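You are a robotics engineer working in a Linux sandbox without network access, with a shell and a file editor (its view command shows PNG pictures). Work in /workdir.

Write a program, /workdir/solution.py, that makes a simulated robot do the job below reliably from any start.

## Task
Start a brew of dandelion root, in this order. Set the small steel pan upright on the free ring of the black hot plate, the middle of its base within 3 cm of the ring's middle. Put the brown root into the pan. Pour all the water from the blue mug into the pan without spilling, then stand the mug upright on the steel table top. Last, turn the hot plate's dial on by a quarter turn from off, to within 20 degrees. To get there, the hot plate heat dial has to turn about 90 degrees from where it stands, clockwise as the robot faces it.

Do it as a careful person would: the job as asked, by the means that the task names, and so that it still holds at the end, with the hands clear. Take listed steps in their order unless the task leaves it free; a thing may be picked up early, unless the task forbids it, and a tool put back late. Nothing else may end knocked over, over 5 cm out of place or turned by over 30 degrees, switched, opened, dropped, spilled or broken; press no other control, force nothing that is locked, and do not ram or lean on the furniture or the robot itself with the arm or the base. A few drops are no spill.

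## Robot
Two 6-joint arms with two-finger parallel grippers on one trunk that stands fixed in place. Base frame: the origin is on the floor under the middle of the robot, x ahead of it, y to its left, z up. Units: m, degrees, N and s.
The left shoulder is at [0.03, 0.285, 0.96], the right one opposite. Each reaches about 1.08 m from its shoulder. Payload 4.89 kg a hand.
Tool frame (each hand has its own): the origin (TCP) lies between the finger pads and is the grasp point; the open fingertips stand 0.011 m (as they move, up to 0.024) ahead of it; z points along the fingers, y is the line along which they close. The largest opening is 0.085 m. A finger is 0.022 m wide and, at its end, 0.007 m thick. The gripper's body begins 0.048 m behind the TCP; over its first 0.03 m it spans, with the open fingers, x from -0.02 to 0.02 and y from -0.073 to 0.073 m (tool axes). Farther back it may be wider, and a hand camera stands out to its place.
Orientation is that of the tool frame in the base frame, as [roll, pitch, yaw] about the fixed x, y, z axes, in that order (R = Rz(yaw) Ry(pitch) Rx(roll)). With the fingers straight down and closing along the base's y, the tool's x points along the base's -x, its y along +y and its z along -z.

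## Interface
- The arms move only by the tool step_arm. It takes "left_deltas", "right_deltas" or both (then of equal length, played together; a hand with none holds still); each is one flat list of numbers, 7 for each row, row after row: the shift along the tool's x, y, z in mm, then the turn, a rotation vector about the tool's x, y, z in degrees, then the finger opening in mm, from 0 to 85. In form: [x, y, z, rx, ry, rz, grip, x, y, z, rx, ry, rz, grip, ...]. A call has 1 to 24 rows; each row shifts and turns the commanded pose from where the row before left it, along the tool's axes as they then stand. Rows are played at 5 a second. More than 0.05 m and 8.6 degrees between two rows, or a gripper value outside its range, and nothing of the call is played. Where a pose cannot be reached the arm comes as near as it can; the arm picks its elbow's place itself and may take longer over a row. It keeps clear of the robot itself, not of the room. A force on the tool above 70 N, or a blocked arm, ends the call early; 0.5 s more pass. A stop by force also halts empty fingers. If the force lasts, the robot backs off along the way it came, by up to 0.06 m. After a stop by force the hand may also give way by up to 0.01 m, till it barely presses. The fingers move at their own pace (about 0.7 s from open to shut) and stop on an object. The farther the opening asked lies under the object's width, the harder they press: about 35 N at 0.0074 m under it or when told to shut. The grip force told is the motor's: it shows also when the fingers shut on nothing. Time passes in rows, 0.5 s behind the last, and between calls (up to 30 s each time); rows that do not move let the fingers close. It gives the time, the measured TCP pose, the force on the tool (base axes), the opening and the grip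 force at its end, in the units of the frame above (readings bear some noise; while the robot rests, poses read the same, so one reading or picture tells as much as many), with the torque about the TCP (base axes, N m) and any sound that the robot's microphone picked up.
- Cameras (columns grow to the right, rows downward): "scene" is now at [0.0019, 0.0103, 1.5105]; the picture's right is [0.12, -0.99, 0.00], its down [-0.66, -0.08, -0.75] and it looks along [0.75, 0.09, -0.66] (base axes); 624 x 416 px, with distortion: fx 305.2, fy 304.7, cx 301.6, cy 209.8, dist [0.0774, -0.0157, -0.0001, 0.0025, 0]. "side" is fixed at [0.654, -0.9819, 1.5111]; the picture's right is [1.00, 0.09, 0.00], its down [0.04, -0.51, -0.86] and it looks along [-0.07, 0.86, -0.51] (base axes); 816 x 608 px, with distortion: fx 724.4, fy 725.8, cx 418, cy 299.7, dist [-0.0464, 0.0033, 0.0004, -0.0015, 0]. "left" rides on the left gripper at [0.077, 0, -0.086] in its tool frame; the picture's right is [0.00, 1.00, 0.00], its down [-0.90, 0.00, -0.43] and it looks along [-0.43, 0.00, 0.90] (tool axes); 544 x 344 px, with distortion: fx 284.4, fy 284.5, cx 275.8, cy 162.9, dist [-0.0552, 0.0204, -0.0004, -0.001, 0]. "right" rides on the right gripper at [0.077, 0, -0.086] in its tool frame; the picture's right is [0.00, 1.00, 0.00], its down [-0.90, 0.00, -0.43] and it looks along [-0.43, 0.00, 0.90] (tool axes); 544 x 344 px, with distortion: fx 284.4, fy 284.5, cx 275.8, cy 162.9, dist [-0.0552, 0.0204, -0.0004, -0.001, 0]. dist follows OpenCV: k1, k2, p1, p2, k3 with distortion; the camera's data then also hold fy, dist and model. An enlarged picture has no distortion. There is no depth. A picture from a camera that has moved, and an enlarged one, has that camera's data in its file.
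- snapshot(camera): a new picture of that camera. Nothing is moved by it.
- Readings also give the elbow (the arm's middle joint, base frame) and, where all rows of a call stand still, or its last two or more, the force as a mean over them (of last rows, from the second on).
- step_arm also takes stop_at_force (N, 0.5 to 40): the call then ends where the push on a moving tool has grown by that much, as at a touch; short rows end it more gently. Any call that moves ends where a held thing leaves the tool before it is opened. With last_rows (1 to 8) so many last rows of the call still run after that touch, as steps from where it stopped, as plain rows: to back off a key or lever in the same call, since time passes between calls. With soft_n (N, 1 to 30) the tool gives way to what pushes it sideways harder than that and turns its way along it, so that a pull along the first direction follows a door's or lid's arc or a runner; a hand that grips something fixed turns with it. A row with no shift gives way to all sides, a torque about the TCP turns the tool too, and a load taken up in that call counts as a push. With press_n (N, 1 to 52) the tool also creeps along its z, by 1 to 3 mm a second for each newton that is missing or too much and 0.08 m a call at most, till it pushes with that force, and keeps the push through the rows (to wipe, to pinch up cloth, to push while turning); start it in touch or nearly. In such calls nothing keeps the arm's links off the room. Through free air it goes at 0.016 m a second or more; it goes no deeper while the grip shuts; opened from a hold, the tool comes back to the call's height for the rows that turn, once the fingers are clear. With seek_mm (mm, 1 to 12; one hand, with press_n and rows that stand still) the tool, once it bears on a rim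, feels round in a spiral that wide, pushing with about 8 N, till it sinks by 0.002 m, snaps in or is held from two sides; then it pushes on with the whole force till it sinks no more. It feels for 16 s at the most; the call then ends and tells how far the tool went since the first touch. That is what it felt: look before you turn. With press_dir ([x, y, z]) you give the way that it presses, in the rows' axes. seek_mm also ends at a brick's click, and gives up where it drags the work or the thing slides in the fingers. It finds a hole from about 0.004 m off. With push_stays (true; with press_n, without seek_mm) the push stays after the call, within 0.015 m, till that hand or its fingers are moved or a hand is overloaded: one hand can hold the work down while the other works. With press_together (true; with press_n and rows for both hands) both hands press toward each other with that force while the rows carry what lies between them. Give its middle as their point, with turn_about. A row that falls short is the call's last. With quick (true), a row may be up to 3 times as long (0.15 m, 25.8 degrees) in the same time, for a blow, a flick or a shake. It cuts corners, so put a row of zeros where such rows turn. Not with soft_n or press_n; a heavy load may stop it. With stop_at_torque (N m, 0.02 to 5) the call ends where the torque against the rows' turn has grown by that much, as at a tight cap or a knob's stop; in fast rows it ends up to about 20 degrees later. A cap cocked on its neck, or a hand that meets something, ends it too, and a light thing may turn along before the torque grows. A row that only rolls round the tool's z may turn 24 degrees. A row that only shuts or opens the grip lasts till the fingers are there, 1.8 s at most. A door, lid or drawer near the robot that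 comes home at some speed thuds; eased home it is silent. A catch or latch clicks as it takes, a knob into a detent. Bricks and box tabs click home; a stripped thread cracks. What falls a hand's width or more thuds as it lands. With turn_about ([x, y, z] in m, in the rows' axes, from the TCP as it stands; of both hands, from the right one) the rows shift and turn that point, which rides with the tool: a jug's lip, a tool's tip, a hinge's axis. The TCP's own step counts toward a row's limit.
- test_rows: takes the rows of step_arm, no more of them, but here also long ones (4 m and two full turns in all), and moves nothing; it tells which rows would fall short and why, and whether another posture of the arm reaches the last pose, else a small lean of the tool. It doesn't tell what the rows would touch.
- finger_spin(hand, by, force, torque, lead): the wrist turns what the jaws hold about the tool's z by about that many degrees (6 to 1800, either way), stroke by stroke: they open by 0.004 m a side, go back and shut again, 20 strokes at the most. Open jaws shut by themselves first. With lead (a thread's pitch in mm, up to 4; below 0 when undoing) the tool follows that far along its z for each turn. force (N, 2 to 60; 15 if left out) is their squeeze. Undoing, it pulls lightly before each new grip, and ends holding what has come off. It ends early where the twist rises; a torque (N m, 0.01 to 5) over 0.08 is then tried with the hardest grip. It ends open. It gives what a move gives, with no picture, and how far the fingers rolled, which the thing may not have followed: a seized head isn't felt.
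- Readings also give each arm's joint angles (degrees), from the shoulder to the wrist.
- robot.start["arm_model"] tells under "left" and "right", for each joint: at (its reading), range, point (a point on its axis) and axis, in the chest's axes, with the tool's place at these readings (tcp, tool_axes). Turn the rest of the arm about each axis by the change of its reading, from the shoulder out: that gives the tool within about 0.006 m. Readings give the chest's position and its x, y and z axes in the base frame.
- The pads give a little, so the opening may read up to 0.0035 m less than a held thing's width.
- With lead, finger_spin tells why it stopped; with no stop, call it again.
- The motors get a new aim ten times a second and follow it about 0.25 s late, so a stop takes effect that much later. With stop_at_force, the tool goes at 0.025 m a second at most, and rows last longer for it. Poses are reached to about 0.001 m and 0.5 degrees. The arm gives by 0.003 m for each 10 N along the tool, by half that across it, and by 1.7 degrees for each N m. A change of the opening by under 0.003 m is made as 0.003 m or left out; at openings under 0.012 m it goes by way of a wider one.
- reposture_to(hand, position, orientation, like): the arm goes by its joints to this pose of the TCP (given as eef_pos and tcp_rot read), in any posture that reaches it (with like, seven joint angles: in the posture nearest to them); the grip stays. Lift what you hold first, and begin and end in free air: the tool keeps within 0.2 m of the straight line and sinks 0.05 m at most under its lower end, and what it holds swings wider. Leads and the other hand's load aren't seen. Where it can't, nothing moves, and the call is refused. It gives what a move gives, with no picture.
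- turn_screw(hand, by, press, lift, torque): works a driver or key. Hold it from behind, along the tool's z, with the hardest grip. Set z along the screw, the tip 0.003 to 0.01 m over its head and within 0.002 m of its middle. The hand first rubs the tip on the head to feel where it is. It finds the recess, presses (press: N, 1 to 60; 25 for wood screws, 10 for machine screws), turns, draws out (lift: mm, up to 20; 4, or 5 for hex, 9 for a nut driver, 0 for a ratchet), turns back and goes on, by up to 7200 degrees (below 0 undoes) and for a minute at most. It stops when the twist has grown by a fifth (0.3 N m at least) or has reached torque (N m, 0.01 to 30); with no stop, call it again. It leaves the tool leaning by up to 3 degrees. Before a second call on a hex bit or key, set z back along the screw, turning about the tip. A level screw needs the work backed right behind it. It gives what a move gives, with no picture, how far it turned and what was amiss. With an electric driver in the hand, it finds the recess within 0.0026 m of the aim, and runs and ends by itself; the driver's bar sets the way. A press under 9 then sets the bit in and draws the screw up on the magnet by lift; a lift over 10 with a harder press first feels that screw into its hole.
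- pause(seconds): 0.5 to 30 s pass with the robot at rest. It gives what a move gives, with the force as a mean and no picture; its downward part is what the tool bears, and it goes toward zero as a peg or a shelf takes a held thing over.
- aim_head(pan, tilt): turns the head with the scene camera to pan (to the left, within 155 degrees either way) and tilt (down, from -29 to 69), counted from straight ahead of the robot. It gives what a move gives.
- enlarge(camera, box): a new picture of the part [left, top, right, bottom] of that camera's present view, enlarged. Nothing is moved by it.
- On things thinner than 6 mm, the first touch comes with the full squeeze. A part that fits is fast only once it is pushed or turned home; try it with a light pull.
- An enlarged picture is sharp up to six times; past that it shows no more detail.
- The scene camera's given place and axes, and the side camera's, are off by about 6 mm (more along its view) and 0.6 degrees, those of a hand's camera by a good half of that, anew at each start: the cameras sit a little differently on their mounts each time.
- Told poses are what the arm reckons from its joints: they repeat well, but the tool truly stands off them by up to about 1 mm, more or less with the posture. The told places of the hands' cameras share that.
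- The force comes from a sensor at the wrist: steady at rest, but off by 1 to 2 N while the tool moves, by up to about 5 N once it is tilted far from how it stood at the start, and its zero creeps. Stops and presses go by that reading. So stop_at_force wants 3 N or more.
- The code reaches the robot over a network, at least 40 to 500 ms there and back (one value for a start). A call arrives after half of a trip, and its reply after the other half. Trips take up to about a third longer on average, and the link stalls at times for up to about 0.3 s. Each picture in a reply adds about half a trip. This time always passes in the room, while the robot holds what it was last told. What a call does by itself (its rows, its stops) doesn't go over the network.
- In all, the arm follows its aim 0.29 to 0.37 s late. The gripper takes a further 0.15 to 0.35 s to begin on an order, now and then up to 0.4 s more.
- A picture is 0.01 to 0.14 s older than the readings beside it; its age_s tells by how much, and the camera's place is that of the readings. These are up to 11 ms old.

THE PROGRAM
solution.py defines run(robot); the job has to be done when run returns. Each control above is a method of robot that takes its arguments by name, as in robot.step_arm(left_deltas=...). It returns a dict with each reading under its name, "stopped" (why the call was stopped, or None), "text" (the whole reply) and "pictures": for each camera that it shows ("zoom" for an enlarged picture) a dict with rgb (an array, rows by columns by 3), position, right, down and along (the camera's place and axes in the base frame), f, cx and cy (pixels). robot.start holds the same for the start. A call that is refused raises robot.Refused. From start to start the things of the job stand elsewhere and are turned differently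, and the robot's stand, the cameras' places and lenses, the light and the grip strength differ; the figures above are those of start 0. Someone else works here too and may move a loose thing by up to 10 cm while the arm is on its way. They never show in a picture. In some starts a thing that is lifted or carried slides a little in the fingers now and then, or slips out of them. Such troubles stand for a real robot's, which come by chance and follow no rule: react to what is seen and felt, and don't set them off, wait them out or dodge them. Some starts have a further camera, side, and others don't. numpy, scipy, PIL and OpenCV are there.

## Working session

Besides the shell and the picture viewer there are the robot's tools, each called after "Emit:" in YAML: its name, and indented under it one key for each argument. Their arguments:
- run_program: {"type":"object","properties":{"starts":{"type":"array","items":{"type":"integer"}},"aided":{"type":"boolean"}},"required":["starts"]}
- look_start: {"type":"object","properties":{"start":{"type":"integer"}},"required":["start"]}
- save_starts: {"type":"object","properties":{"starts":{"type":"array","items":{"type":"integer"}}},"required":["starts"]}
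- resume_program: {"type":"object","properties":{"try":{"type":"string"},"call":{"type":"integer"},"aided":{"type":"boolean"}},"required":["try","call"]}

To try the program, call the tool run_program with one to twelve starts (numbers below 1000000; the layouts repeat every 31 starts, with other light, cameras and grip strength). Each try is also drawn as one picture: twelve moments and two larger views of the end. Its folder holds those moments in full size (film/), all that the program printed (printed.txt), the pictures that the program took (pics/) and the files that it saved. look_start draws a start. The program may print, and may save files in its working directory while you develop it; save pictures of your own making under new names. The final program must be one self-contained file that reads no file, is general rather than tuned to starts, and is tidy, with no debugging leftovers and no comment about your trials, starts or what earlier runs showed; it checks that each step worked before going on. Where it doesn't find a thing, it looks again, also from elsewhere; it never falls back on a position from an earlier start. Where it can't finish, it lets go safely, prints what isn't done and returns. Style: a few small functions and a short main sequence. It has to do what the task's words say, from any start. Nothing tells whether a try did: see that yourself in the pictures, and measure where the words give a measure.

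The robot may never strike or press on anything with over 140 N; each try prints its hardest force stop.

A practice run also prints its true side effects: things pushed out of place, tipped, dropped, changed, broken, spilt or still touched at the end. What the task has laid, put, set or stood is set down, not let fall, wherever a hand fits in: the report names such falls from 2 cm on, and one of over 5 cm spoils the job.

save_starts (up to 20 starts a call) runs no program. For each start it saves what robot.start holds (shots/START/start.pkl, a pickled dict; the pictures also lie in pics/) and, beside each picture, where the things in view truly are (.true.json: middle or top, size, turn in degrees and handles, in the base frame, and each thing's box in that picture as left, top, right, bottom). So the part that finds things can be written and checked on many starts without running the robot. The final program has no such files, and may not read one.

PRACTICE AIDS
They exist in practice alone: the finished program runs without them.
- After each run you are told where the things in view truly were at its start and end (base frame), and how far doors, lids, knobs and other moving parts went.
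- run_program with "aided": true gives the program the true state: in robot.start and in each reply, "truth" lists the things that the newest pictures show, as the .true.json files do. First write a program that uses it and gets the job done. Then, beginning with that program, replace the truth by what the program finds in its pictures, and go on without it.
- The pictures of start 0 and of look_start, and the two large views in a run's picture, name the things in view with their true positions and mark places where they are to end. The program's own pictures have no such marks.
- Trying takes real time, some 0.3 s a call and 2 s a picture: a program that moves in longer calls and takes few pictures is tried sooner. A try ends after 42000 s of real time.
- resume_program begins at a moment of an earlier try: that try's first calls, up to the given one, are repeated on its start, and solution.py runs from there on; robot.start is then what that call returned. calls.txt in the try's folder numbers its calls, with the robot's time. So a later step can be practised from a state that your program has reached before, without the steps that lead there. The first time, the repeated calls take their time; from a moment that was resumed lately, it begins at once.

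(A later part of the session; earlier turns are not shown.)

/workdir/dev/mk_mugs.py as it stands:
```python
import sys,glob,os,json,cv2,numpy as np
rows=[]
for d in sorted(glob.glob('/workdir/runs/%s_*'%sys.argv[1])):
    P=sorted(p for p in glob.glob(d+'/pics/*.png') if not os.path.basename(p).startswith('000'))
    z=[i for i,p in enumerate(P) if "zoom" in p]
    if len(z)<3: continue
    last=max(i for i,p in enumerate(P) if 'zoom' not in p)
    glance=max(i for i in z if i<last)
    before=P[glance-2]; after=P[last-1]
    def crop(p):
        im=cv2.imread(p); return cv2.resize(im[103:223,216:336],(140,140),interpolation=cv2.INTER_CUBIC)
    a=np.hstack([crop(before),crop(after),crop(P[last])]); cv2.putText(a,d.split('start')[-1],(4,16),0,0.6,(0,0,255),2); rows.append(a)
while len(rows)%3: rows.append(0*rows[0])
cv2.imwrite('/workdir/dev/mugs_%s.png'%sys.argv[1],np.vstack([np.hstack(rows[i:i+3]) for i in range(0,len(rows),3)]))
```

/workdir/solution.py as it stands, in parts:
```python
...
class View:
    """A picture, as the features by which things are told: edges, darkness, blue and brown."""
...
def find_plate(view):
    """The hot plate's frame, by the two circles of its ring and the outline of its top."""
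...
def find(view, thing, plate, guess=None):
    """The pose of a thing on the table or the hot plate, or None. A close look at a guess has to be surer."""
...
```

View /workdir/dev/mugs_158.png

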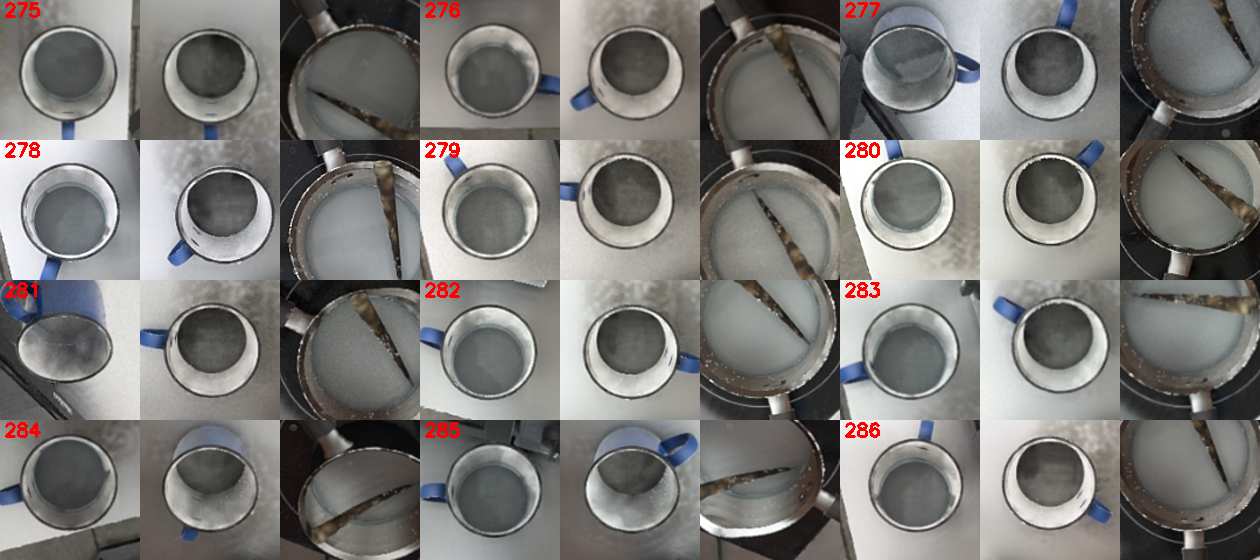

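Emit:
run_program:
  starts: [287,288,289,290,291,292,293,294,295,296,297,298]

```text
start 287: the program ran to its end; ended at 238 s after 102 calls; force stops 0; side effects: none; picture: runs/159_start287/film.png
truly, at the start (base frame, m): milk pan middle [0.831, 0.14, 0.949], turned 180.0 degrees; hot plate top [0.815, -0.15, 0.965], turned -90.0 degrees; dandelion root middle [0.566, -0.052, 0.908], turned -95.0 degrees; enamel mug middle [0.58, 0.37, 0.94], turned -170.0 degrees; cooking table top top [0.824, 0.2, 0.9], turned -90.0 degrees; hot plate heat dial middle [0.619, -0.23, 0.937], turned to 210.0 degrees (shut 210.0, open 0.0); mini oven temperature dial middle [0.683, 0.318, 1.092], turned to -0.0 degrees (shut 0.0, open 270.0); mini oven timer dial middle [0.683, 0.318, 0.994], turned to -0.0 degrees (shut 0.0, open 270.0); mini oven door middle [0.697, 0.539, 1.043], turned to -0.0 degrees (shut 0.0, open 88.0); hot plate middle [0.795, -0.15, 0.932], turned -90.0 degrees
truly, at the end (base frame, m): milk pan middle [0.816, -0.083, 1.014], turned 92.0 degrees; hot plate top [0.815, -0.15, 0.965], turned -90.0 degrees; dandelion root middle [0.831, -0.149, 1.004], turned -60.0 degrees; pan top [0.815, -0.158, 0.97], turned 92.0 degrees; enamel mug middle [0.634, 0.135, 0.94], turned 171.0 degrees; cooking table top top [0.824, 0.2, 0.9], turned -90.0 degrees; hot plate heat dial middle [0.619, -0.231, 0.937], turned to 119.9 degrees (shut 210.0, open 0.0)
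truly, parts that move: hot plate heat dial turns from 210 (shut) to 0 (open) degrees: 210 at the start, 119.9 to 210 on the way, 119.9 at the end; mini oven temperature dial turns from 0 (shut) to 270 (open) degrees: -0 at the start, -0 to -0 on the way, -0 at the end; mini oven timer dial turns from 0 (shut) to 270 (open) degrees: -0 at the start, -0 to -0 on the way, -0 at the end; mini oven door turns from 0 (shut) to 88 (open) degrees: -0 at the start, -0 to -0 on the way, -0 at the end; kettle lid turns from 0 (shut) to 82 (open) degrees: -0 at the start, -0 to -0 on the way, -0 at the end; kettle switch turns from 0 (shut) to 14 (open) degrees: 0 at the start, 0 to 0 on the way, 0 at the end
The brew is started.

start 288: the program ran to its end; ended at 244 s after 103 calls; force stops 0; side effects: none; picture: runs/159_start288/film.png
truly, at the start (base frame, m): milk pan middle [0.9, 0.061, 0.949], turned 180.0 degrees; hot plate top [0.865, -0.2, 0.965], turned -90.0 degrees; dandelion root middle [0.594, -0.137, 0.908], turned -90.0 degrees; enamel mug middle [0.65, 0.165, 0.94], turned 90.0 degrees; cooking table top top [0.874, 0.15, 0.9], turned -90.0 degrees; hot plate heat dial middle [0.669, -0.28, 0.937], turned to 210.0 degrees (shut 210.0, open 0.0); mini oven temperature dial middle [0.733, 0.268, 1.092], turned to -0.0 degrees (shut 0.0, open 270.0); mini oven timer dial middle [0.733, 0.268, 0.994], turned to -0.0 degrees (shut 0.0, open 270.0)
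truly, at the end (base frame, m): milk pan middle [0.827, -0.26, 1.014], turned -123.0 degrees; hot plate top [0.865, -0.2, 0.965], turned -90.0 degrees; dandelion root middle [0.888, -0.19, 1.004], turned -64.0 degrees; pan top [0.87, -0.199, 0.97], turned -123.0 degrees; enamel mug middle [0.715, 0.087, 0.94], turned 17.0 degrees; cooking table top top [0.874, 0.15, 0.9], turned -90.0 degrees; hot plate heat dial middle [0.668, -0.28, 0.937], turned to 119.8 degrees (shut 210.0, open 0.0)
truly, parts that move: hot plate heat dial turns from 210 (shut) to 0 (open) degrees: 210 at the start, 119.8 to 210 on the way, 119.8 at the end; mini oven temperature dial turns from 0 (shut) to 270 (open) degrees: -0 at the start, -0 to -0 on the way, -0 at the end; mini oven timer dial turns from 0 (shut) to 270 (open) degrees: -0 at the start, -0 to -0 on the way, -0 at the end; mini oven door turns from 0 (shut) to 88 (open) degrees: -0 at the start, -0 to -0 on the way, -0 at the end; kettle lid turns from 0 (shut) to 82 (open) degrees: -0 at the start, -0 to -0 on the way, -0 at the end
The brew is started.

start 289: the program ran to its end; ended at 227 s after 102 calls; force stops 0; side effects: none; picture: runs/159_start289/film.png
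truly, at the start (base frame, m): milk pan middle [0.887, 0.096, 0.949], turned 180.0 degrees; hot plate top [0.865, -0.25, 0.965], turned -90.0 degrees; dandelion root middle [0.654, -0.039, 0.908], turned -135.0 degrees; enamel mug middle [0.657, 0.141, 0.94], turned -71.0 degrees; cooking table top top [0.874, 0.1, 0.9], turned -90.0 degrees; hot plate heat dial middle [0.669, -0.33, 0.937], turned to 210.0 degrees (shut 210.0, open 0.0)
truly, at the end (base frame, m): milk pan middle [0.867, -0.181, 1.014], turned 89.0 degrees; hot plate top [0.866, -0.25, 0.965], turned -90.0 degrees; dandelion root middle [0.879, -0.243, 1.004], turned -52.0 degrees; pan top [0.862, -0.256, 0.97], turned 89.0 degrees; enamel mug middle [0.716, 0.036, 0.94], turned 8.0 degrees; cooking table top top [0.874, 0.1, 0.9], turned -90.0 degrees; hot plate heat dial middle [0.67, -0.33, 0.937], turned to 120.4 degrees (shut 210.0, open 0.0)
truly, parts that move: hot plate heat dial turns from 210 (shut) to 0 (open) degrees: 210 at the start, 120.4 to 210 on the way, 120.4 at the end; mini oven temperature dial turns from 0 (shut) to 270 (open) degrees: -0 at the start, -0 to -0 on the way, -0 at the end; mini oven timer dial turns from 0 (shut) to 270 (open) degrees: -0 at the start, -0 to -0 on the way, -0 at the end; mini oven door turns from 0 (shut) to 88 (open) degrees: -0 at the start, -0 to -0 on the way, -0 at the end; kettle lid turns from 0 (shut) to 82 (open) degrees: -0 at the start, -0 to -0 on the way, -0 at the end; kettle switch turns from 0 (shut) to 14 (open) degrees: 0 at the start, 0 to 0 on the way, 0 at the end
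The brew is started.

start 290: the program ran to its end; ended at 241 s after 104 calls; force stops 0; side effects: none; picture: runs/159_start290/film.png
truly, at the start (base frame, m): milk pan middle [0.808, 0.102, 0.949], turned 180.0 degrees; hot plate top [0.815, -0.2, 0.965], turned -90.0 degrees; dandelion root middle [0.571, -0.038, 0.908], turned 91.0 degrees; enamel mug middle [0.577, 0.181, 0.94], turned 179.0 degrees; cooking table top top [0.824, 0.15, 0.9], turned -90.0 degrees; hot plate heat dial middle [0.619, -0.28, 0.937], turned to 210.0 degrees (shut 210.0, open 0.0); mini oven temperature dial middle [0.683, 0.268, 1.092], turned to -0.0 degrees (shut 0.0, open 270.0); mini oven timer dial middle [0.683, 0.268, 0.994], turned to -0.0 degrees (shut 0.0, open 270.0); hot plate middle [0.795, -0.2, 0.932], turned -90.0 degrees
truly, at the end (base frame, m): milk pan middle [0.774, -0.263, 1.014], turned -122.0 degrees; hot plate top [0.815, -0.2, 0.965], turned -90.0 degrees; dandelion root middle [0.835, -0.191, 1.004], turned -64.0 degrees; pan top [0.816, -0.201, 0.97], turned -122.0 degrees; enamel mug middle [0.626, 0.085, 0.94], turned 151.0 degrees; cooking table top top [0.824, 0.15, 0.9], turned -90.0 degrees; hot plate heat dial middle [0.618, -0.28, 0.937], turned to 120.1 degrees (shut 210.0, open 0.0)
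truly, parts that move: hot plate heat dial turns from 210 (shut) to 0 (open) degrees: 210 at the start, 120.1 to 210 on the way, 120.1 at the end; mini oven temperature dial turns from 0 (shut) to 270 (open) degrees: -0 at the start, -0 to -0 on the way, -0 at the end; mini oven timer dial turns from 0 (shut) to 270 (open) degrees: -0 at the start, -0 to -0 on the way, -0 at the end; mini oven door turns from 0 (shut) to 88 (open) degrees: -0 at the start, -0 to -0 on the way, -0 at the end; kettle lid turns from 0 (shut) to 82 (open) degrees: -0 at the start, -0 to -0 on the way, -0 at the end; kettle switch turns from 0 (shut) to 14 (open) degrees: 0 at the start, 0 to 0 on the way, 0 at the end
The brew is started.

start 291: the program ran to its end; ended at 260 s after 115 calls; force stops 0; side effects: none; picture: runs/159_start291/film.png
truly, at the start (base frame, m): milk pan middle [0.806, 0.16, 0.949], turned 180.0 degrees; hot plate top [0.815, -0.15, 0.965], turned -90.0 degrees; dandelion root middle [0.586, -0.144, 0.908], turned 85.0 degrees; enamel mug middle [0.583, 0.103, 0.94], turned 0.0 degrees; cooking table top top [0.824, 0.2, 0.9], turned -90.0 degrees; hot plate heat dial middle [0.619, -0.23, 0.937], turned to 210.0 degrees (shut 210.0, open 0.0); mini oven temperature dial middle [0.683, 0.318, 1.092], turned to -0.0 degrees (shut 0.0, open 270.0); mini oven timer dial middle [0.683, 0.318, 0.994], turned to -0.0 degrees (shut 0.0, open 270.0); hot plate middle [0.795, -0.15, 0.932], turned -90.0 degrees
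truly, at the end (base frame, m): milk pan middle [0.816, -0.085, 1.014], turned 93.0 degrees; hot plate top [0.815, -0.15, 0.965], turned -90.0 degrees; dandelion root middle [0.836, -0.157, 1.004], turned 86.0 degrees; pan top [0.817, -0.16, 0.97], turned 93.0 degrees; enamel mug middle [0.669, 0.123, 0.94], turned -3.0 degrees; cooking table top top [0.824, 0.2, 0.9], turned -90.0 degrees; hot plate heat dial middle [0.619, -0.23, 0.937], turned to 120.4 degrees (shut 210.0, open 0.0)
truly, parts that move: hot plate heat dial turns from 210 (shut) to 0 (open) degrees: 210 at the start, 120.4 to 210 on the way, 120.4 at the end; mini oven temperature dial turns from 0 (shut) to 270 (open) degrees: -0 at the start, -0 to -0 on the way, -0 at the end; mini oven timer dial turns from 0 (shut) to 270 (open) degrees: -0 at the start, -0 to -0 on the way, -0 at the end; mini oven door turns from 0 (shut) to 88 (open) degrees: -0 at the start, -0 to -0 on the way, -0 at the end
The brew is started.

start 292: the program ran to its end; ended at 260 s after 117 calls; force stops 0; side effects: none; picture: runs/159_start292/film.png
truly, at the start (base frame, m): milk pan middle [0.702, 0.083, 0.949], turned 180.0 degrees; hot plate top [0.815, -0.25, 0.965], turned -90.0 degrees; dandelion root middle [0.57, -0.2, 0.908], turned 80.0 degrees; enamel mug middle [0.596, 0.261, 0.94], turned 119.0 degrees; cooking table top top [0.824, 0.1, 0.9], turned -90.0 degrees; hot plate heat dial middle [0.619, -0.33, 0.937], turned to 210.0 degrees (shut 210.0, open 0.0); mini oven temperature dial middle [0.683, 0.219, 1.092], turned to -0.0 degrees (shut 0.0, open 270.0); hot plate middle [0.795, -0.25, 0.932], turned -90.0 degrees; mini oven timer dial middle [0.683,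 0.219, 0.994], turned to -0.0 degrees (shut 0.0, open 270.0)
truly, at the end (base frame, m): milk pan middle [0.803, -0.18, 1.014], turned 95.0 degrees; hot plate top [0.815, -0.25, 0.965], turned -90.0 degrees; dandelion root middle [0.829, -0.245, 1.005], turned -64.0 degrees; pan top [0.807, -0.255, 0.97], turned 95.0 degrees; enamel mug middle [0.627, 0.039, 0.94], turned 145.0 degrees; cooking table top top [0.824, 0.1, 0.9], turned -90.0 degrees; hot plate heat dial middle [0.619, -0.33, 0.937], turned to 120.9 degrees (shut 210.0, open 0.0)
truly, parts that move: hot plate heat dial turns from 210 (shut) to 0 (open) degrees: 210 at the start, 120.9 to 210 on the way, 120.9 at the end; mini oven temperature dial turns from 0 (shut) to 270 (open) degrees: -0 at the start, -0 to -0 on the way, -0 at the end; mini oven timer dial turns from 0 (shut) to 270 (open) degrees: -0 at the start, -0 to -0 on the way, -0 at the end; mini oven door turns from 0 (shut) to 88 (open) degrees: -0 at the start, -0 to -0 on the way, -0 at the end; kettle lid turns from 0 (shut) to 82 (open) degrees: -0 at the start, -0 to -0 on the way, -0 at the end; kettle switch turns from 0 (shut) to 14 (open) degrees: 0 at the start, 0 to 0 on the way, 0 at the end
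The brew is started.

start 293: the program ran to its end; ended at 240 s after 108 calls; force stops 0; side effects: none; picture: runs/159_start293/film.png
truly, at the start (base frame, m): milk pan middle [0.716, -0.569, 0.949], turned 135.0 degrees; hot plate top [0.471, -0.753, 0.965], turned -135.0 degrees; dandelion root middle [0.439, -0.434, 0.908], turned 10.0 degrees; enamel mug middle [0.679, -0.197, 0.94], turned -124.0 degrees; cooking table top top [0.724, -0.512, 0.9], turned -135.0 degrees; hot plate heat dial middle [0.275, -0.67, 0.937], turned to 210.0 degrees (shut 210.0, open 0.0)
truly, at the end (base frame, m): milk pan middle [0.393, -0.77, 1.014], turned -164.0 degrees; hot plate top [0.471, -0.753, 0.965], turned -135.0 degrees; dandelion root middle [0.454, -0.753, 1.001], turned 92.0 degrees; pan top [0.466, -0.753, 0.97], turned -164.0 degrees; enamel mug middle [0.529, -0.441, 0.94], turned -157.0 degrees; cooking table top top [0.724, -0.512, 0.9], turned -135.0 degrees; hot plate heat dial middle [0.275, -0.671, 0.937], turned to 120.3 degrees (shut 210.0, open 0.0); hot plate middle [0.456, -0.739, 0.932], turned -135.0 degrees
truly, parts that move: hot plate heat dial turns from 210 (shut) to 0 (open) degrees: 210 at the start, 120.3 to 210 on the way, 120.3 at the end; mini oven temperature dial turns from 0 (shut) to 270 (open) degrees: -0 at the start, -0 to -0 on the way, -0 at the end; mini oven timer dial turns from 0 (shut) to 270 (open) degrees: -0 at the start, -0 to -0 on the way, -0 at the end; kettle lid turns from 0 (shut) to 82 (open) degrees: -0 at the start, -0 to -0 on the way, -0 at the end; mini oven door turns from 0 (shut) to 88 (open) degrees: -0 at the start, -0 to -0 on the way, -0 at the end; kettle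 switch turns from 0 (shut) to 14 (open) degrees: 0 at the start, 0 to 0 on the way, 0 at the end
The brew is started.

start 294: the program ran to its end; ended at 242 s after 106 calls; force stops 0; side effects: none; picture: runs/159_start294/film.png
truly, at the start (base frame, m): milk pan middle [0.819, 0.11, 0.949], turned 180.0 degrees; hot plate top [0.815, -0.15, 0.965], turned -90.0 degrees; dandelion root middle [0.576, 0.185, 0.908], turned 131.0 degrees; enamel mug middle [0.598, 0.328, 0.94], turned 42.0 degrees; cooking table top top [0.824, 0.2, 0.9], turned -90.0 degrees; hot plate heat dial middle [0.619, -0.23, 0.937], turned to 210.0 degrees (shut 210.0, open 0.0); mini oven temperature dial middle [0.683, 0.318, 1.092], turned to -0.0 degrees (shut 0.0, open 270.0); mini oven timer dial middle [0.683, 0.318, 0.994], turned to -0.0 degrees (shut 0.0, open 270.0); mini oven door middle [0.697, 0.539, 1.043], turned to -0.0 degrees (shut 0.0, open 88.0)
truly, at the end (base frame, m): milk pan middle [0.807, -0.077, 1.014], turned 96.0 degrees; hot plate top [0.816, -0.15, 0.965], turned -90.0 degrees; dandelion root middle [0.827, -0.136, 1.004], turned -43.0 degrees; pan top [0.811, -0.152, 0.97], turned 96.0 degrees; enamel mug middle [0.661, 0.137, 0.94], turned 32.0 degrees; cooking table top top [0.824, 0.2, 0.9], turned -90.0 degrees; hot plate heat dial middle [0.62, -0.23, 0.937], turned to 119.8 degrees (shut 210.0, open 0.0)
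truly, parts that move: hot plate heat dial turns from 210 (shut) to 0 (open) degrees: 210 at the start, 119.7 to 210 on the way, 119.8 at the end; mini oven temperature dial turns from 0 (shut) to 270 (open) degrees: -0 at the start, -0 to -0 on the way, -0 at the end; mini oven timer dial turns from 0 (shut) to 270 (open) degrees: -0 at the start, -0 to -0 on the way, -0 at the end; mini oven door turns from 0 (shut) to 88 (open) degrees: -0 at the start, -0 to -0 on the way, -0 at the end; kettle lid turns from 0 (shut) to 82 (open) degrees: -0 at the start, -0 to -0 on the way, -0 at the end; kettle switch turns from 0 (shut) to 14 (open) degrees: 0 at the start, 0 to 0 on the way, 0 at the end
The brew is started.

start 295: the program ran to its end; ended at 277 s after 104 calls; force stops 0; side effects: none; picture: runs/159_start295/film.png
truly, at the start (base frame, m): milk pan middle [0.863, 0.029, 0.949], turned 180.0 degrees; hot plate top [0.865, -0.2, 0.965], turned -90.0 degrees; dandelion root middle [0.627, -0.138, 0.908], turned 66.0 degrees; enamel mug middle [0.663, 0.297, 0.94], turned -84.0 degrees; cooking table top top [0.874, 0.15, 0.9], turned -90.0 degrees; hot plate heat dial middle [0.669, -0.28, 0.937], turned to 210.0 degrees (shut 210.0, open 0.0); mini oven temperature dial middle [0.733, 0.268, 1.092], turned to -0.0 degrees (shut 0.0, open 270.0)
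truly, at the end (base frame, m): milk pan middle [0.821, -0.26, 1.014], turned -121.0 degrees; hot plate top [0.865, -0.2, 0.965], turned -90.0 degrees; dandelion root middle [0.875, -0.196, 1.002], turned 91.0 degrees; pan top [0.862, -0.197, 0.97], turned -121.0 degrees; enamel mug middle [0.686, 0.075, 0.94], turned -155.0 degrees; cooking table top top [0.874, 0.15, 0.9], turned -90.0 degrees; hot plate heat dial middle [0.668, -0.279, 0.937], turned to 120.6 degrees (shut 210.0, open 0.0)
truly, parts that move: hot plate heat dial turns from 210 (shut) to 0 (open) degrees: 210 at the start, 120.6 to 210 on the way, 120.6 at the end; mini oven temperature dial turns from 0 (shut) to 270 (open) degrees: -0 at the start, -0 to -0 on the way, -0 at the end; mini oven timer dial turns from 0 (shut) to 270 (open) degrees: -0 at the start, -0 to -0 on the way, -0 at the end; mini oven door turns from 0 (shut) to 88 (open) degrees: -0 at the start, -0 to -0 on the way, -0 at the end; kettle lid turns from 0 (shut) to 82 (open) degrees: -0 at the start, -0 to -0 on the way, -0 at the end; kettle switch turns from 0 (shut) to 14 (open) degrees: 0 at the start, 0 to 0 on the way, 0 at the end
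The brew is started.

start 296: the program ran to its end; ended at 231 s after 109 calls; force stops 0; side effects: none; picture: runs/159_start296/film.png
truly, at the start (base frame, m): milk pan middle [0.907, 0.086, 0.949], turned 180.0 degrees; hot plate top [0.865, -0.2, 0.965], turned -90.0 degrees; dandelion root middle [0.599, -0.06, 0.908], turned -85.0 degrees; enamel mug middle [0.648, 0.373, 0.94], turned 8.0 degrees; cooking table top top [0.874, 0.15, 0.9], turned -90.0 degrees; hot plate heat dial middle [0.669, -0.28, 0.937], turned to 210.0 degrees (shut 210.0, open 0.0); mini oven temperature dial middle [0.733, 0.268, 1.092], turned to -0.0 degrees (shut 0.0, open 270.0); mini oven timer dial middle [0.733, 0.268, 0.994], turned to -0.0 degrees (shut 0.0, open 270.0)
truly, at the end (base frame, m): milk pan middle [0.862, -0.138, 1.014], turned 92.0 degrees; hot plate top [0.866, -0.202, 0.965], turned -89.0 degrees; dandelion root middle [0.874, -0.199, 1.004], turned -46.0 degrees; pan top [0.86, -0.213, 0.97], turned 92.0 degrees; enamel mug middle [0.707, 0.085, 0.94], turned 26.0 degrees; cooking table top top [0.874, 0.15, 0.9], turned -90.0 degrees; hot plate heat dial middle [0.67, -0.284, 0.937], turned to 119.9 degrees (shut 210.0, open 0.0)
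truly, parts that move: hot plate heat dial turns from 210 (shut) to 0 (open) degrees: 210 at the start, 119.9 to 210 on the way, 119.9 at the end; mini oven temperature dial turns from 0 (shut) to 270 (open) degrees: -0 at the start, -0 to -0 on the way, -0 at the end; mini oven timer dial turns from 0 (shut) to 270 (open) degrees: -0 at the start, -0 to -0 on the way, -0 at the end; mini oven door turns from 0 (shut) to 88 (open) degrees: -0 at the start, -0 to -0 on the way, -0 at the end; kettle lid turns from 0 (shut) to 82 (open) degrees: -0 at the start, -0 to -0 on the way, -0 at the end; kettle switch turns from 0 (shut) to 14 (open) degrees: 0 at the start, 0 to 0 on the way, 0 at the end
I can't see the pan where it was. I'll try again.
The brew is started.

start 297: the program ran to its end; ended at 267 s after 120 calls; force stops 0; side effects: none; picture: runs/159_start297/film.png
truly, at the start (base frame, m): milk pan middle [0.765, 0.19, 0.949], turned 180.0 degrees; hot plate top [0.815, -0.15, 0.965], turned -90.0 degrees; dandelion root middle [0.564, -0.027, 0.908], turned -95.0 degrees; enamel mug middle [0.589, 0.38, 0.94], turned -127.0 degrees; hot plate heat dial middle [0.619, -0.23, 0.937], turned to 210.0 degrees (shut 210.0, open 0.0); mini oven temperature dial middle [0.683, 0.318, 1.092], turned to -0.0 degrees (shut 0.0, open 270.0)
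truly, at the end (base frame, m): milk pan middle [0.78, -0.216, 1.014], turned -116.0 degrees; hot plate top [0.816, -0.15, 0.965], turned -90.0 degrees; dandelion root middle [0.835, -0.136, 1.005], turned -54.0 degrees; pan top [0.816, -0.15, 0.97], turned -116.0 degrees; enamel mug middle [0.637, 0.116, 0.94], turned -142.0 degrees; cooking table top top [0.824, 0.2, 0.9], turned -90.0 degrees; hot plate heat dial middle [0.619, -0.231, 0.937], turned to 120.6 degrees (shut 210.0, open 0.0)
truly, parts that move: hot plate heat dial turns from 210 (shut) to 0 (open) degrees: 210 at the start, 120.6 to 210 on the way, 120.6 at the end; mini oven temperature dial turns from 0 (shut) to 270 (open) degrees: -0 at the start, -0 to -0 on the way, -0 at the end; mini oven timer dial turns from 0 (shut) to 270 (open) degrees: -0 at the start, -0 to -0 on the way, -0 at the end; mini oven door turns from 0 (shut) to 88 (open) degrees: -0 at the start, -0 to -0 on the way, -0 at the end; kettle lid turns from 0 (shut) to 82 (open) degrees: -0 at the start, -0 to -0 on the way, -0 at the end; kettle switch turns from 0 (shut) to 14 (open) degrees: 0 at the start, 0 to 0 on the way, 0 at the end
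the pan stands off the ring. I'll try again.
The brew is started.

start 298: the program ran to its end; ended at 285 s after 122 calls; force stops 0; side effects: none; picture: runs/159_start298/film.png
truly, at the start (base frame, m): milk pan middle [0.865, 0.033, 0.949], turned 180.0 degrees; hot plate top [0.815, -0.25, 0.965], turned -90.0 degrees; dandelion root middle [0.638, -0.015, 0.908], turned -34.0 degrees; enamel mug middle [0.603, 0.277, 0.94], turned -108.0 degrees; cooking table top top [0.824, 0.1, 0.9], turned -90.0 degrees; hot plate heat dial middle [0.619, -0.33, 0.937], turned to 210.0 degrees (shut 210.0, open 0.0); mini oven temperature dial middle [0.683, 0.219, 1.092], turned to -0.0 degrees (shut 0.0, open 270.0); hot plate middle [0.795, -0.25, 0.932], turned -90.0 degrees; mini oven timer dial middle [0.683, 0.219, 0.994], turned to -0.0 degrees (shut 0.0, open 270.0)
truly, at the end (base frame, m): milk pan middle [0.805, -0.17, 1.014], turned 98.0 degrees; hot plate top [0.815, -0.25, 0.965], turned -90.0 degrees; dandelion root middle [0.829, -0.244, 1.004], turned 80.0 degrees; pan top [0.812, -0.245, 0.97], turned 98.0 degrees; enamel mug middle [0.635, 0.022, 0.94], turned -150.0 degrees; cooking table top top [0.824, 0.1, 0.9], turned -90.0 degrees; hot plate heat dial middle [0.619, -0.33, 0.937], turned to 118.9 degrees (shut 210.0, open 0.0)
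truly, parts that move: hot plate heat dial turns from 210 (shut) to 0 (open) degrees: 210 at the start, 118.9 to 210 on the way, 118.9 at the end; mini oven temperature dial turns from 0 (shut) to 270 (open) degrees: -0 at the start, -0 to -0 on the way, -0 at the end; mini oven timer dial turns from 0 (shut) to 270 (open) degrees: -0 at the start, -0 to -0 on the way, -0 at the end; mini oven door turns from 0 (shut) to 88 (open) degrees: -0 at the start, -0 to -0 on the way, -0 at the end; kettle switch turns from 0 (shut) to 14 (open) degrees: 0 at the start, 0 to 0 on the way, 0 at the end
the arm was stopped: stopped in row 5 (right hand): the held thing left the tool; the commanded pose is now the measured one. I'll try again.
The brew is started.
```

```bash
cd /workdir && cmp solution.py dev/final_157.py && echo same && python dev/mk_mugs.py 159 && ls runs | tail -14 && cat runs/159_start298/printed.txt && cut -c1-170 runs/159_start298/calls.txt | sed -n 1,125p
```

```text
same
158_start285
158_start286
159_start287
159_start288
159_start289
159_start290
159_start291
159_start292
159_start293
159_start294
159_start295
159_start296
159_start297
159_start298
the arm was stopped: stopped in row 5 (right hand): the held thing left the tool; the commanded pose is now the measured one. I'll try again.
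The brew is started.
1 3.8 s step_arm
2 7.2 s step_arm
3 8.5 s aim_head
4 8.7 s enlarge
5 10.5 s step_arm
6 15.0 s step_arm
7 15.1 s snapshot
8 18.3 s step_arm
9 18.5 s snapshot
10 23.5 s step_arm
11 23.7 s snapshot
12 31.1 s step_arm
13 32.1 s step_arm
14 32.3 s snapshot
15 33.6 s step_arm
16 36.7 s step_arm
17 38.4 s step_arm
18 40.5 s step_arm
19 42.1 s step_arm
20 43.6 s step_arm
21 45.5 s step_arm
22 48.1 s step_arm
23 48.3 s snapshot
24 51.2 s step_arm
25 51.4 s snapshot
26 52.7 s step_arm
27 52.9 s snapshot
28 55.9 s step_arm
29 56.1 s snapshot
30 70.4 s step_arm
31 70.6 s snapshot
32 78.7 s step_arm
33 80.6 s step_arm
34 80.8 s snapshot
35 82.0 s step_arm
36 84.9 s step_arm
37 86.4 s step_arm
38 88.4 s step_arm
39 94.8 s step_arm
40 95.8 s step_arm
41 100.2 s step_arm
42 101.7 s step_arm
43 103.6 s step_arm
44 109.2 s step_arm
45 109.4 s snapshot
46 111.7 s step_arm
47 111.9 s snapshot
48 114.2 s step_arm
49 114.4 s snapshot
50 118.6 s step_arm
51 118.8 s snapshot
52 125.3 s step_arm
53 125.5 s snapshot
54 128.6 s step_arm
55 128.8 s snapshot
56 134.7 s step_arm
57 134.9 s snapshot
58 136.1 s step_arm
59 138.6 s step_arm
60 140.2 s step_arm
61 141.3 s step_arm
62 143.0 s step_arm
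63 145.0 s step_arm
64 150.7 s step_arm
65 150.9 s snapshot
66 152.7 s step_arm
67 156.4 s step_arm
68 157.9 s step_arm
69 160.0 s step_arm
70 163.5 s step_arm
71 163.7 s snapshot
72 165.5 s step_arm
73 165.7 s snapshot
74 170.2 s step_arm
75 170.3 s snapshot
76 179.5 s step_arm
77 179.7 s snapshot
78 181.0 s step_arm
79 183.8 s step_arm
80 185.5 s step_arm
81 187.4 s step_arm
82 193.2 s step_arm
83 197.3 s step_arm
84 198.8 s aim_head
85 199.1 s enlarge
86 199.5 s snapshot
87 202.4 s step_arm
88 206.3 s step_arm
89 210.1 s step_arm
90 211.8 s pause
91 214.5 s step_arm
92 217.7 s pause
93 217.9 s snapshot
94 224.3 s step_arm
95 226.8 s step_arm
96 232.4 s step_arm
97 232.6 s snapshot
98 235.0 s step_arm
99 237.4 s step_arm
100 239.1 s step_arm
101 240.8 s step_arm
102 244.1 s step_arm
103 244.3 s snapshot
104 247.9 s step_arm
105 248.1 s snapshot
106 253.8 s step_arm
107 254.0 s enlarge
108 257.2 s step_arm
109 260.5 s step_arm
110 262.4 s step_arm
111 263.5 s step_arm
112 265.7 s step_arm
113 267.8 s step_arm
114 268.8 s step_arm
115 270.9 s step_arm
116 272.0 s step_arm
117 274.1 s step_arm
118 275.5 s step_arm
119 277.4 s step_arm
120 280.4 s step_arm
121 280.6 s enlarge
122 284.9 s step_arm
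```

View /workdir/runs/159_start298/film.png

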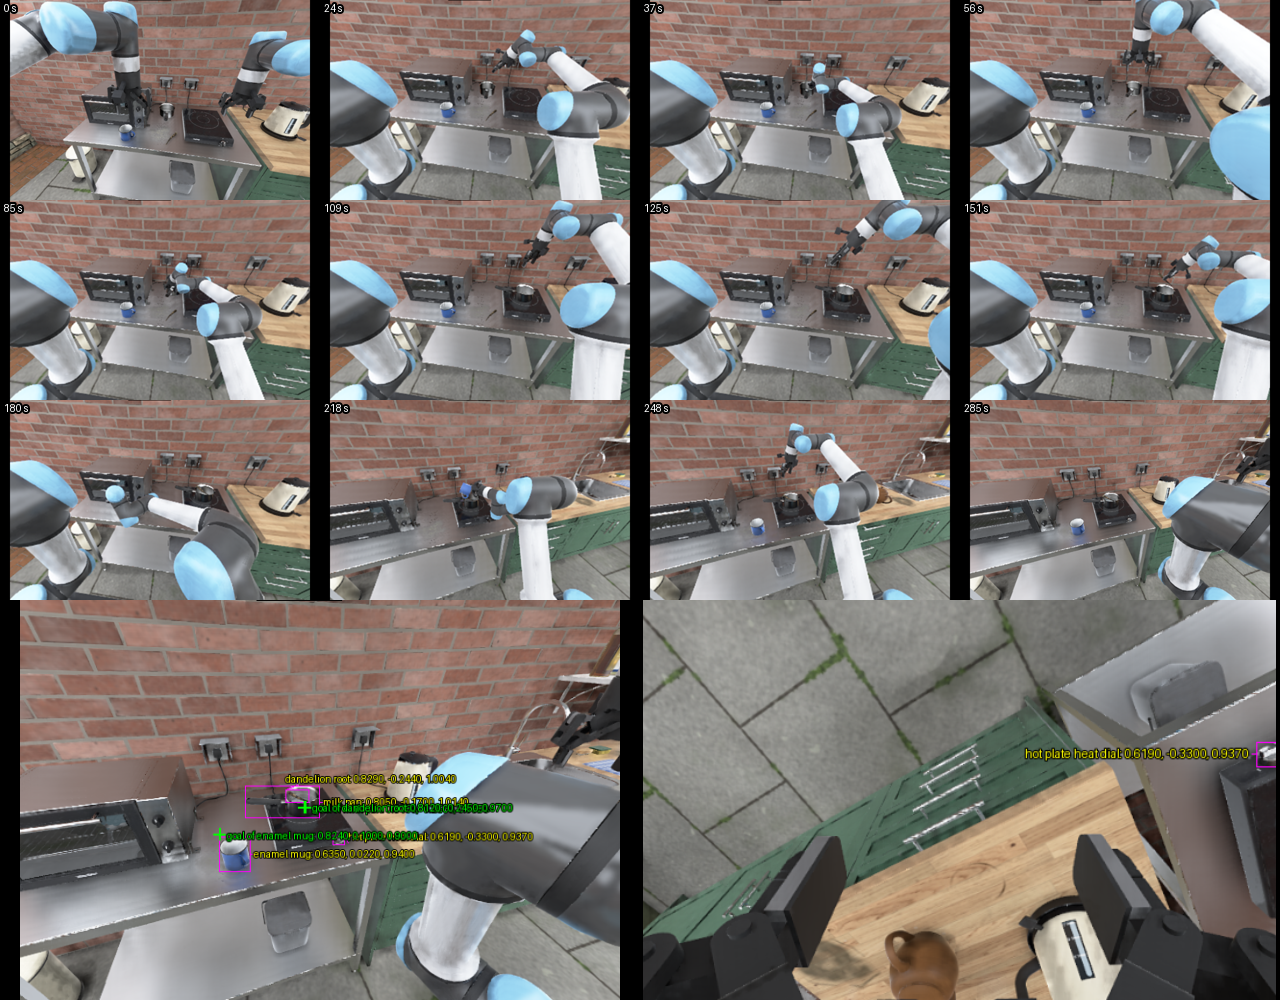

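View /workdir/dev/mugs_159.png

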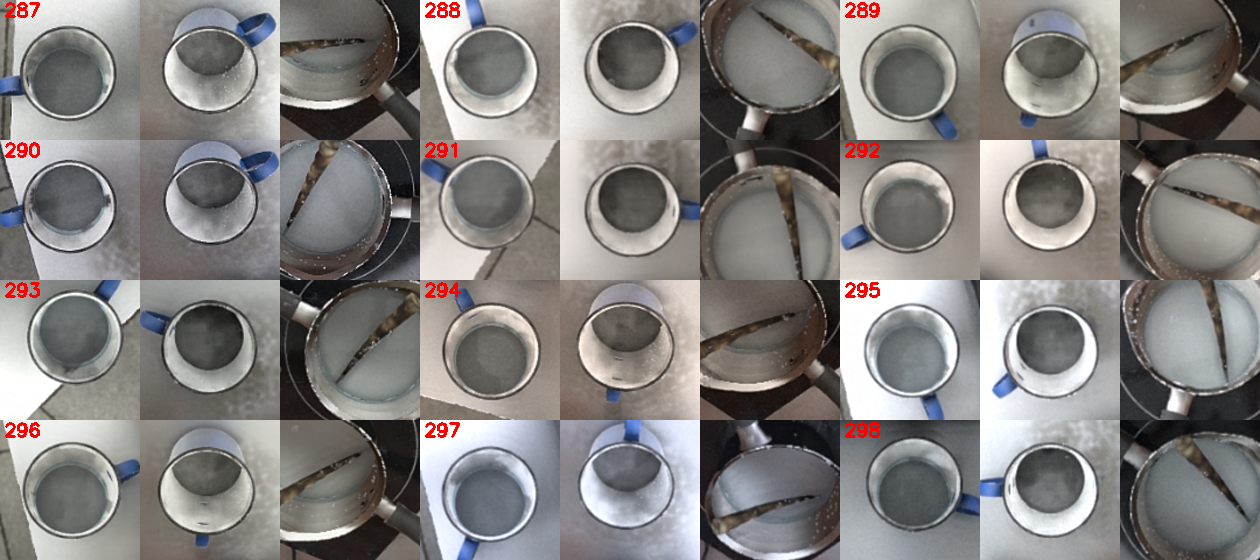

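```bash
cd /workdir && for d in runs/157_* runs/158_* runs/159_*; do if [ $(wc -l < $d/printed.txt) -gt 1 ]; then echo "== $d"; cat $d/printed.txt; fi; done; ls runs/159_start296 runs/159_start296/pics | head -60
```

```text
== runs/157_start264
I can't see the pan where it was. I'll try again.
The brew is started.
== runs/157_start266
the pan stands off the ring. I'll try again.
The brew is started.
== runs/157_start269
I can't see the pan where it was. I'll try again.
the mug has slid too far in the fingers. I'll try again.
The brew is started.
== runs/157_start272
I can't see the pan where it was. I'll try again.
The brew is started.
== runs/158_start276
I can't see the pan where it was. I'll try again.
The brew is started.
== runs/159_start296
I can't see the pan where it was. I'll try again.
The brew is started.
== runs/159_start297
the pan stands off the ring. I'll try again.
The brew is started.
== runs/159_start298
the arm was stopped: stopped in row 5 (right hand): the held thing left the tool; the commanded pose is now the measured one. I'll try again.
The brew is started.
runs/159_start296:
calls.txt
film
film.png
pics
printed.txt
solution.py

runs/159_start296/pics:
000_left.json
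000_left.png
000_right.json
000_right.png
000_scene.json
000_scene.png
000_side.json
000_side.png
005_zoom.json
005_zoom.png
009_right.json
009_right.png
011_right.json
011_right.png
014_right.json
014_right.png
016_right.json
016_right.png
021_right.json
021_right.png
023_right.json
023_right.png
039_right.json
039_right.png
041_right.json
041_right.png
043_right.json
043_right.png
046_right.json
046_right.png
049_right.json
049_right.png
051_right.json
051_right.png
054_right.json
054_right.png
064_right.json
064_right.png
072_right.json
072_right.png
074_right.json
074_right.png
077_right.json
077_right.png
081_right.json
081_right.png
091_zoom.json
091_zoom.png
092_right.json
092_right.png
101_right.json
```

```bash
cd /workdir && cat > dev/why_retry.py <<'EOF'
import sys, json, glob, os
sys.path.insert(0, "/workdir")
import numpy as np
from PIL import Image
import solution as S
def load(p):
    d = json.load(open(p[:-4] + ".json")); d["rgb"] = np.array(Image.open(p).convert("RGB")); return d
for run in ["157_start264","157_start269","157_start272","158_start276","159_start296","157_start266","159_start297","159_start298"]:
    ps = [p for p in sorted(glob.glob(f"runs/{run}/pics/*.png")) if not os.path.basename(p).startswith("000") and ("right" in os.path.basename(p) or "left" in os.path.basename(p))]
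    plate = None
    for p in ps[:4]:
        plate = S.find_plate(S.View(load(p), 0.085))
        if plate is not None: break
    out = []
    for p in ps[1:13]:
        v = S.View(load(p), 0.085)
        q = S.find(v, S.PAN, plate)
        out.append(os.path.basename(p)[:3] + ":" + ("-" if q is None else "(%.3f,%.3f,%.3f)" % tuple(q[:3,3])))
    print(run, "ring (%.3f,%.3f)" % tuple(plate[:2,3]), " ".join(out), flush=True)
EOF
timeout 550 python dev/why_retry.py
```

```text
157_start264 ring (0.867,-0.200) 012:(0.935,0.028,0.900) 014:(0.936,0.026,0.900) 018:- 023:(0.975,0.106,0.900) 025:- 041:(0.863,-0.206,0.965) 043:(0.865,-0.207,0.965) 045:(0.862,-0.206,0.965) 048:- 051:- 053:- 056:-
157_start269 ring (0.819,-0.199) 011:(0.933,0.116,0.900) 014:(0.932,0.119,0.900) 016:- 021:(0.875,0.107,0.900) 023:- 038:(0.823,-0.194,0.965) 040:(0.823,-0.193,0.965) 042:(0.823,-0.194,0.965) 045:- 048:(0.821,-0.195,0.965) 050:- 054:-
157_start272 ring (0.817,-0.246) 011:(0.884,-0.013,0.900) 014:(0.881,-0.012,0.900) 016:- 022:(0.867,0.045,0.900) 025:- 039:(0.815,-0.252,0.965) 041:(0.815,-0.252,0.965) 043:(0.815,-0.251,0.965) 046:- 048:(0.813,-0.256,0.965) 051:- 054:-
158_start276 ring (0.868,-0.248) 011:(1.004,-0.023,0.900) 014:(1.004,-0.022,0.900) 016:- 027:(0.903,-0.017,0.900) 030:- 035:(0.959,0.011,0.900) 041:- 056:(0.868,-0.250,0.965) 058:(0.869,-0.251,0.965) 060:(0.868,-0.250,0.965) 063:- 065:(0.865,-0.251,0.965)
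159_start296 ring (0.861,-0.209) 011:(0.985,0.072,0.900) 014:(0.988,0.076,0.900) 016:- 021:(0.910,0.134,0.900) 023:- 039:(0.852,-0.209,0.965) 041:(0.853,-0.210,0.965) 043:(0.853,-0.209,0.965) 046:- 049:- 051:- 054:-
157_start266 ring (0.814,-0.148) 011:(0.842,0.190,0.900) 014:(0.845,0.191,0.900) 016:- 030:(0.824,-0.130,0.965) 036:(0.822,-0.133,0.965) 040:- 053:(0.818,-0.145,0.965) 056:(0.818,-0.145,0.965) 058:(0.817,-0.145,0.965) 061:- 064:- 066:-
159_start297 ring (0.816,-0.153) 011:(0.841,0.188,0.900) 014:(0.841,0.188,0.900) 016:- 029:(0.831,-0.132,0.965) 035:(0.833,-0.133,0.965) 039:- 054:(0.818,-0.148,0.965) 056:(0.818,-0.146,0.965) 059:(0.817,-0.148,0.965) 062:- 065:- 067:-
159_start298 ring (0.812,-0.248) 011:(0.938,0.029,0.900) 014:(0.941,0.037,0.900) 018:- 030:(0.954,-0.029,0.900) 032:- 034:(0.961,-0.026,0.900) 037:(0.955,-0.028,0.900) 040:(0.959,-0.021,0.900) 044:- 059:(0.812,-0.240,0.965) 061:(0.810,-0.243,0.965) 063:(0.814,-0.241,0.965)
```

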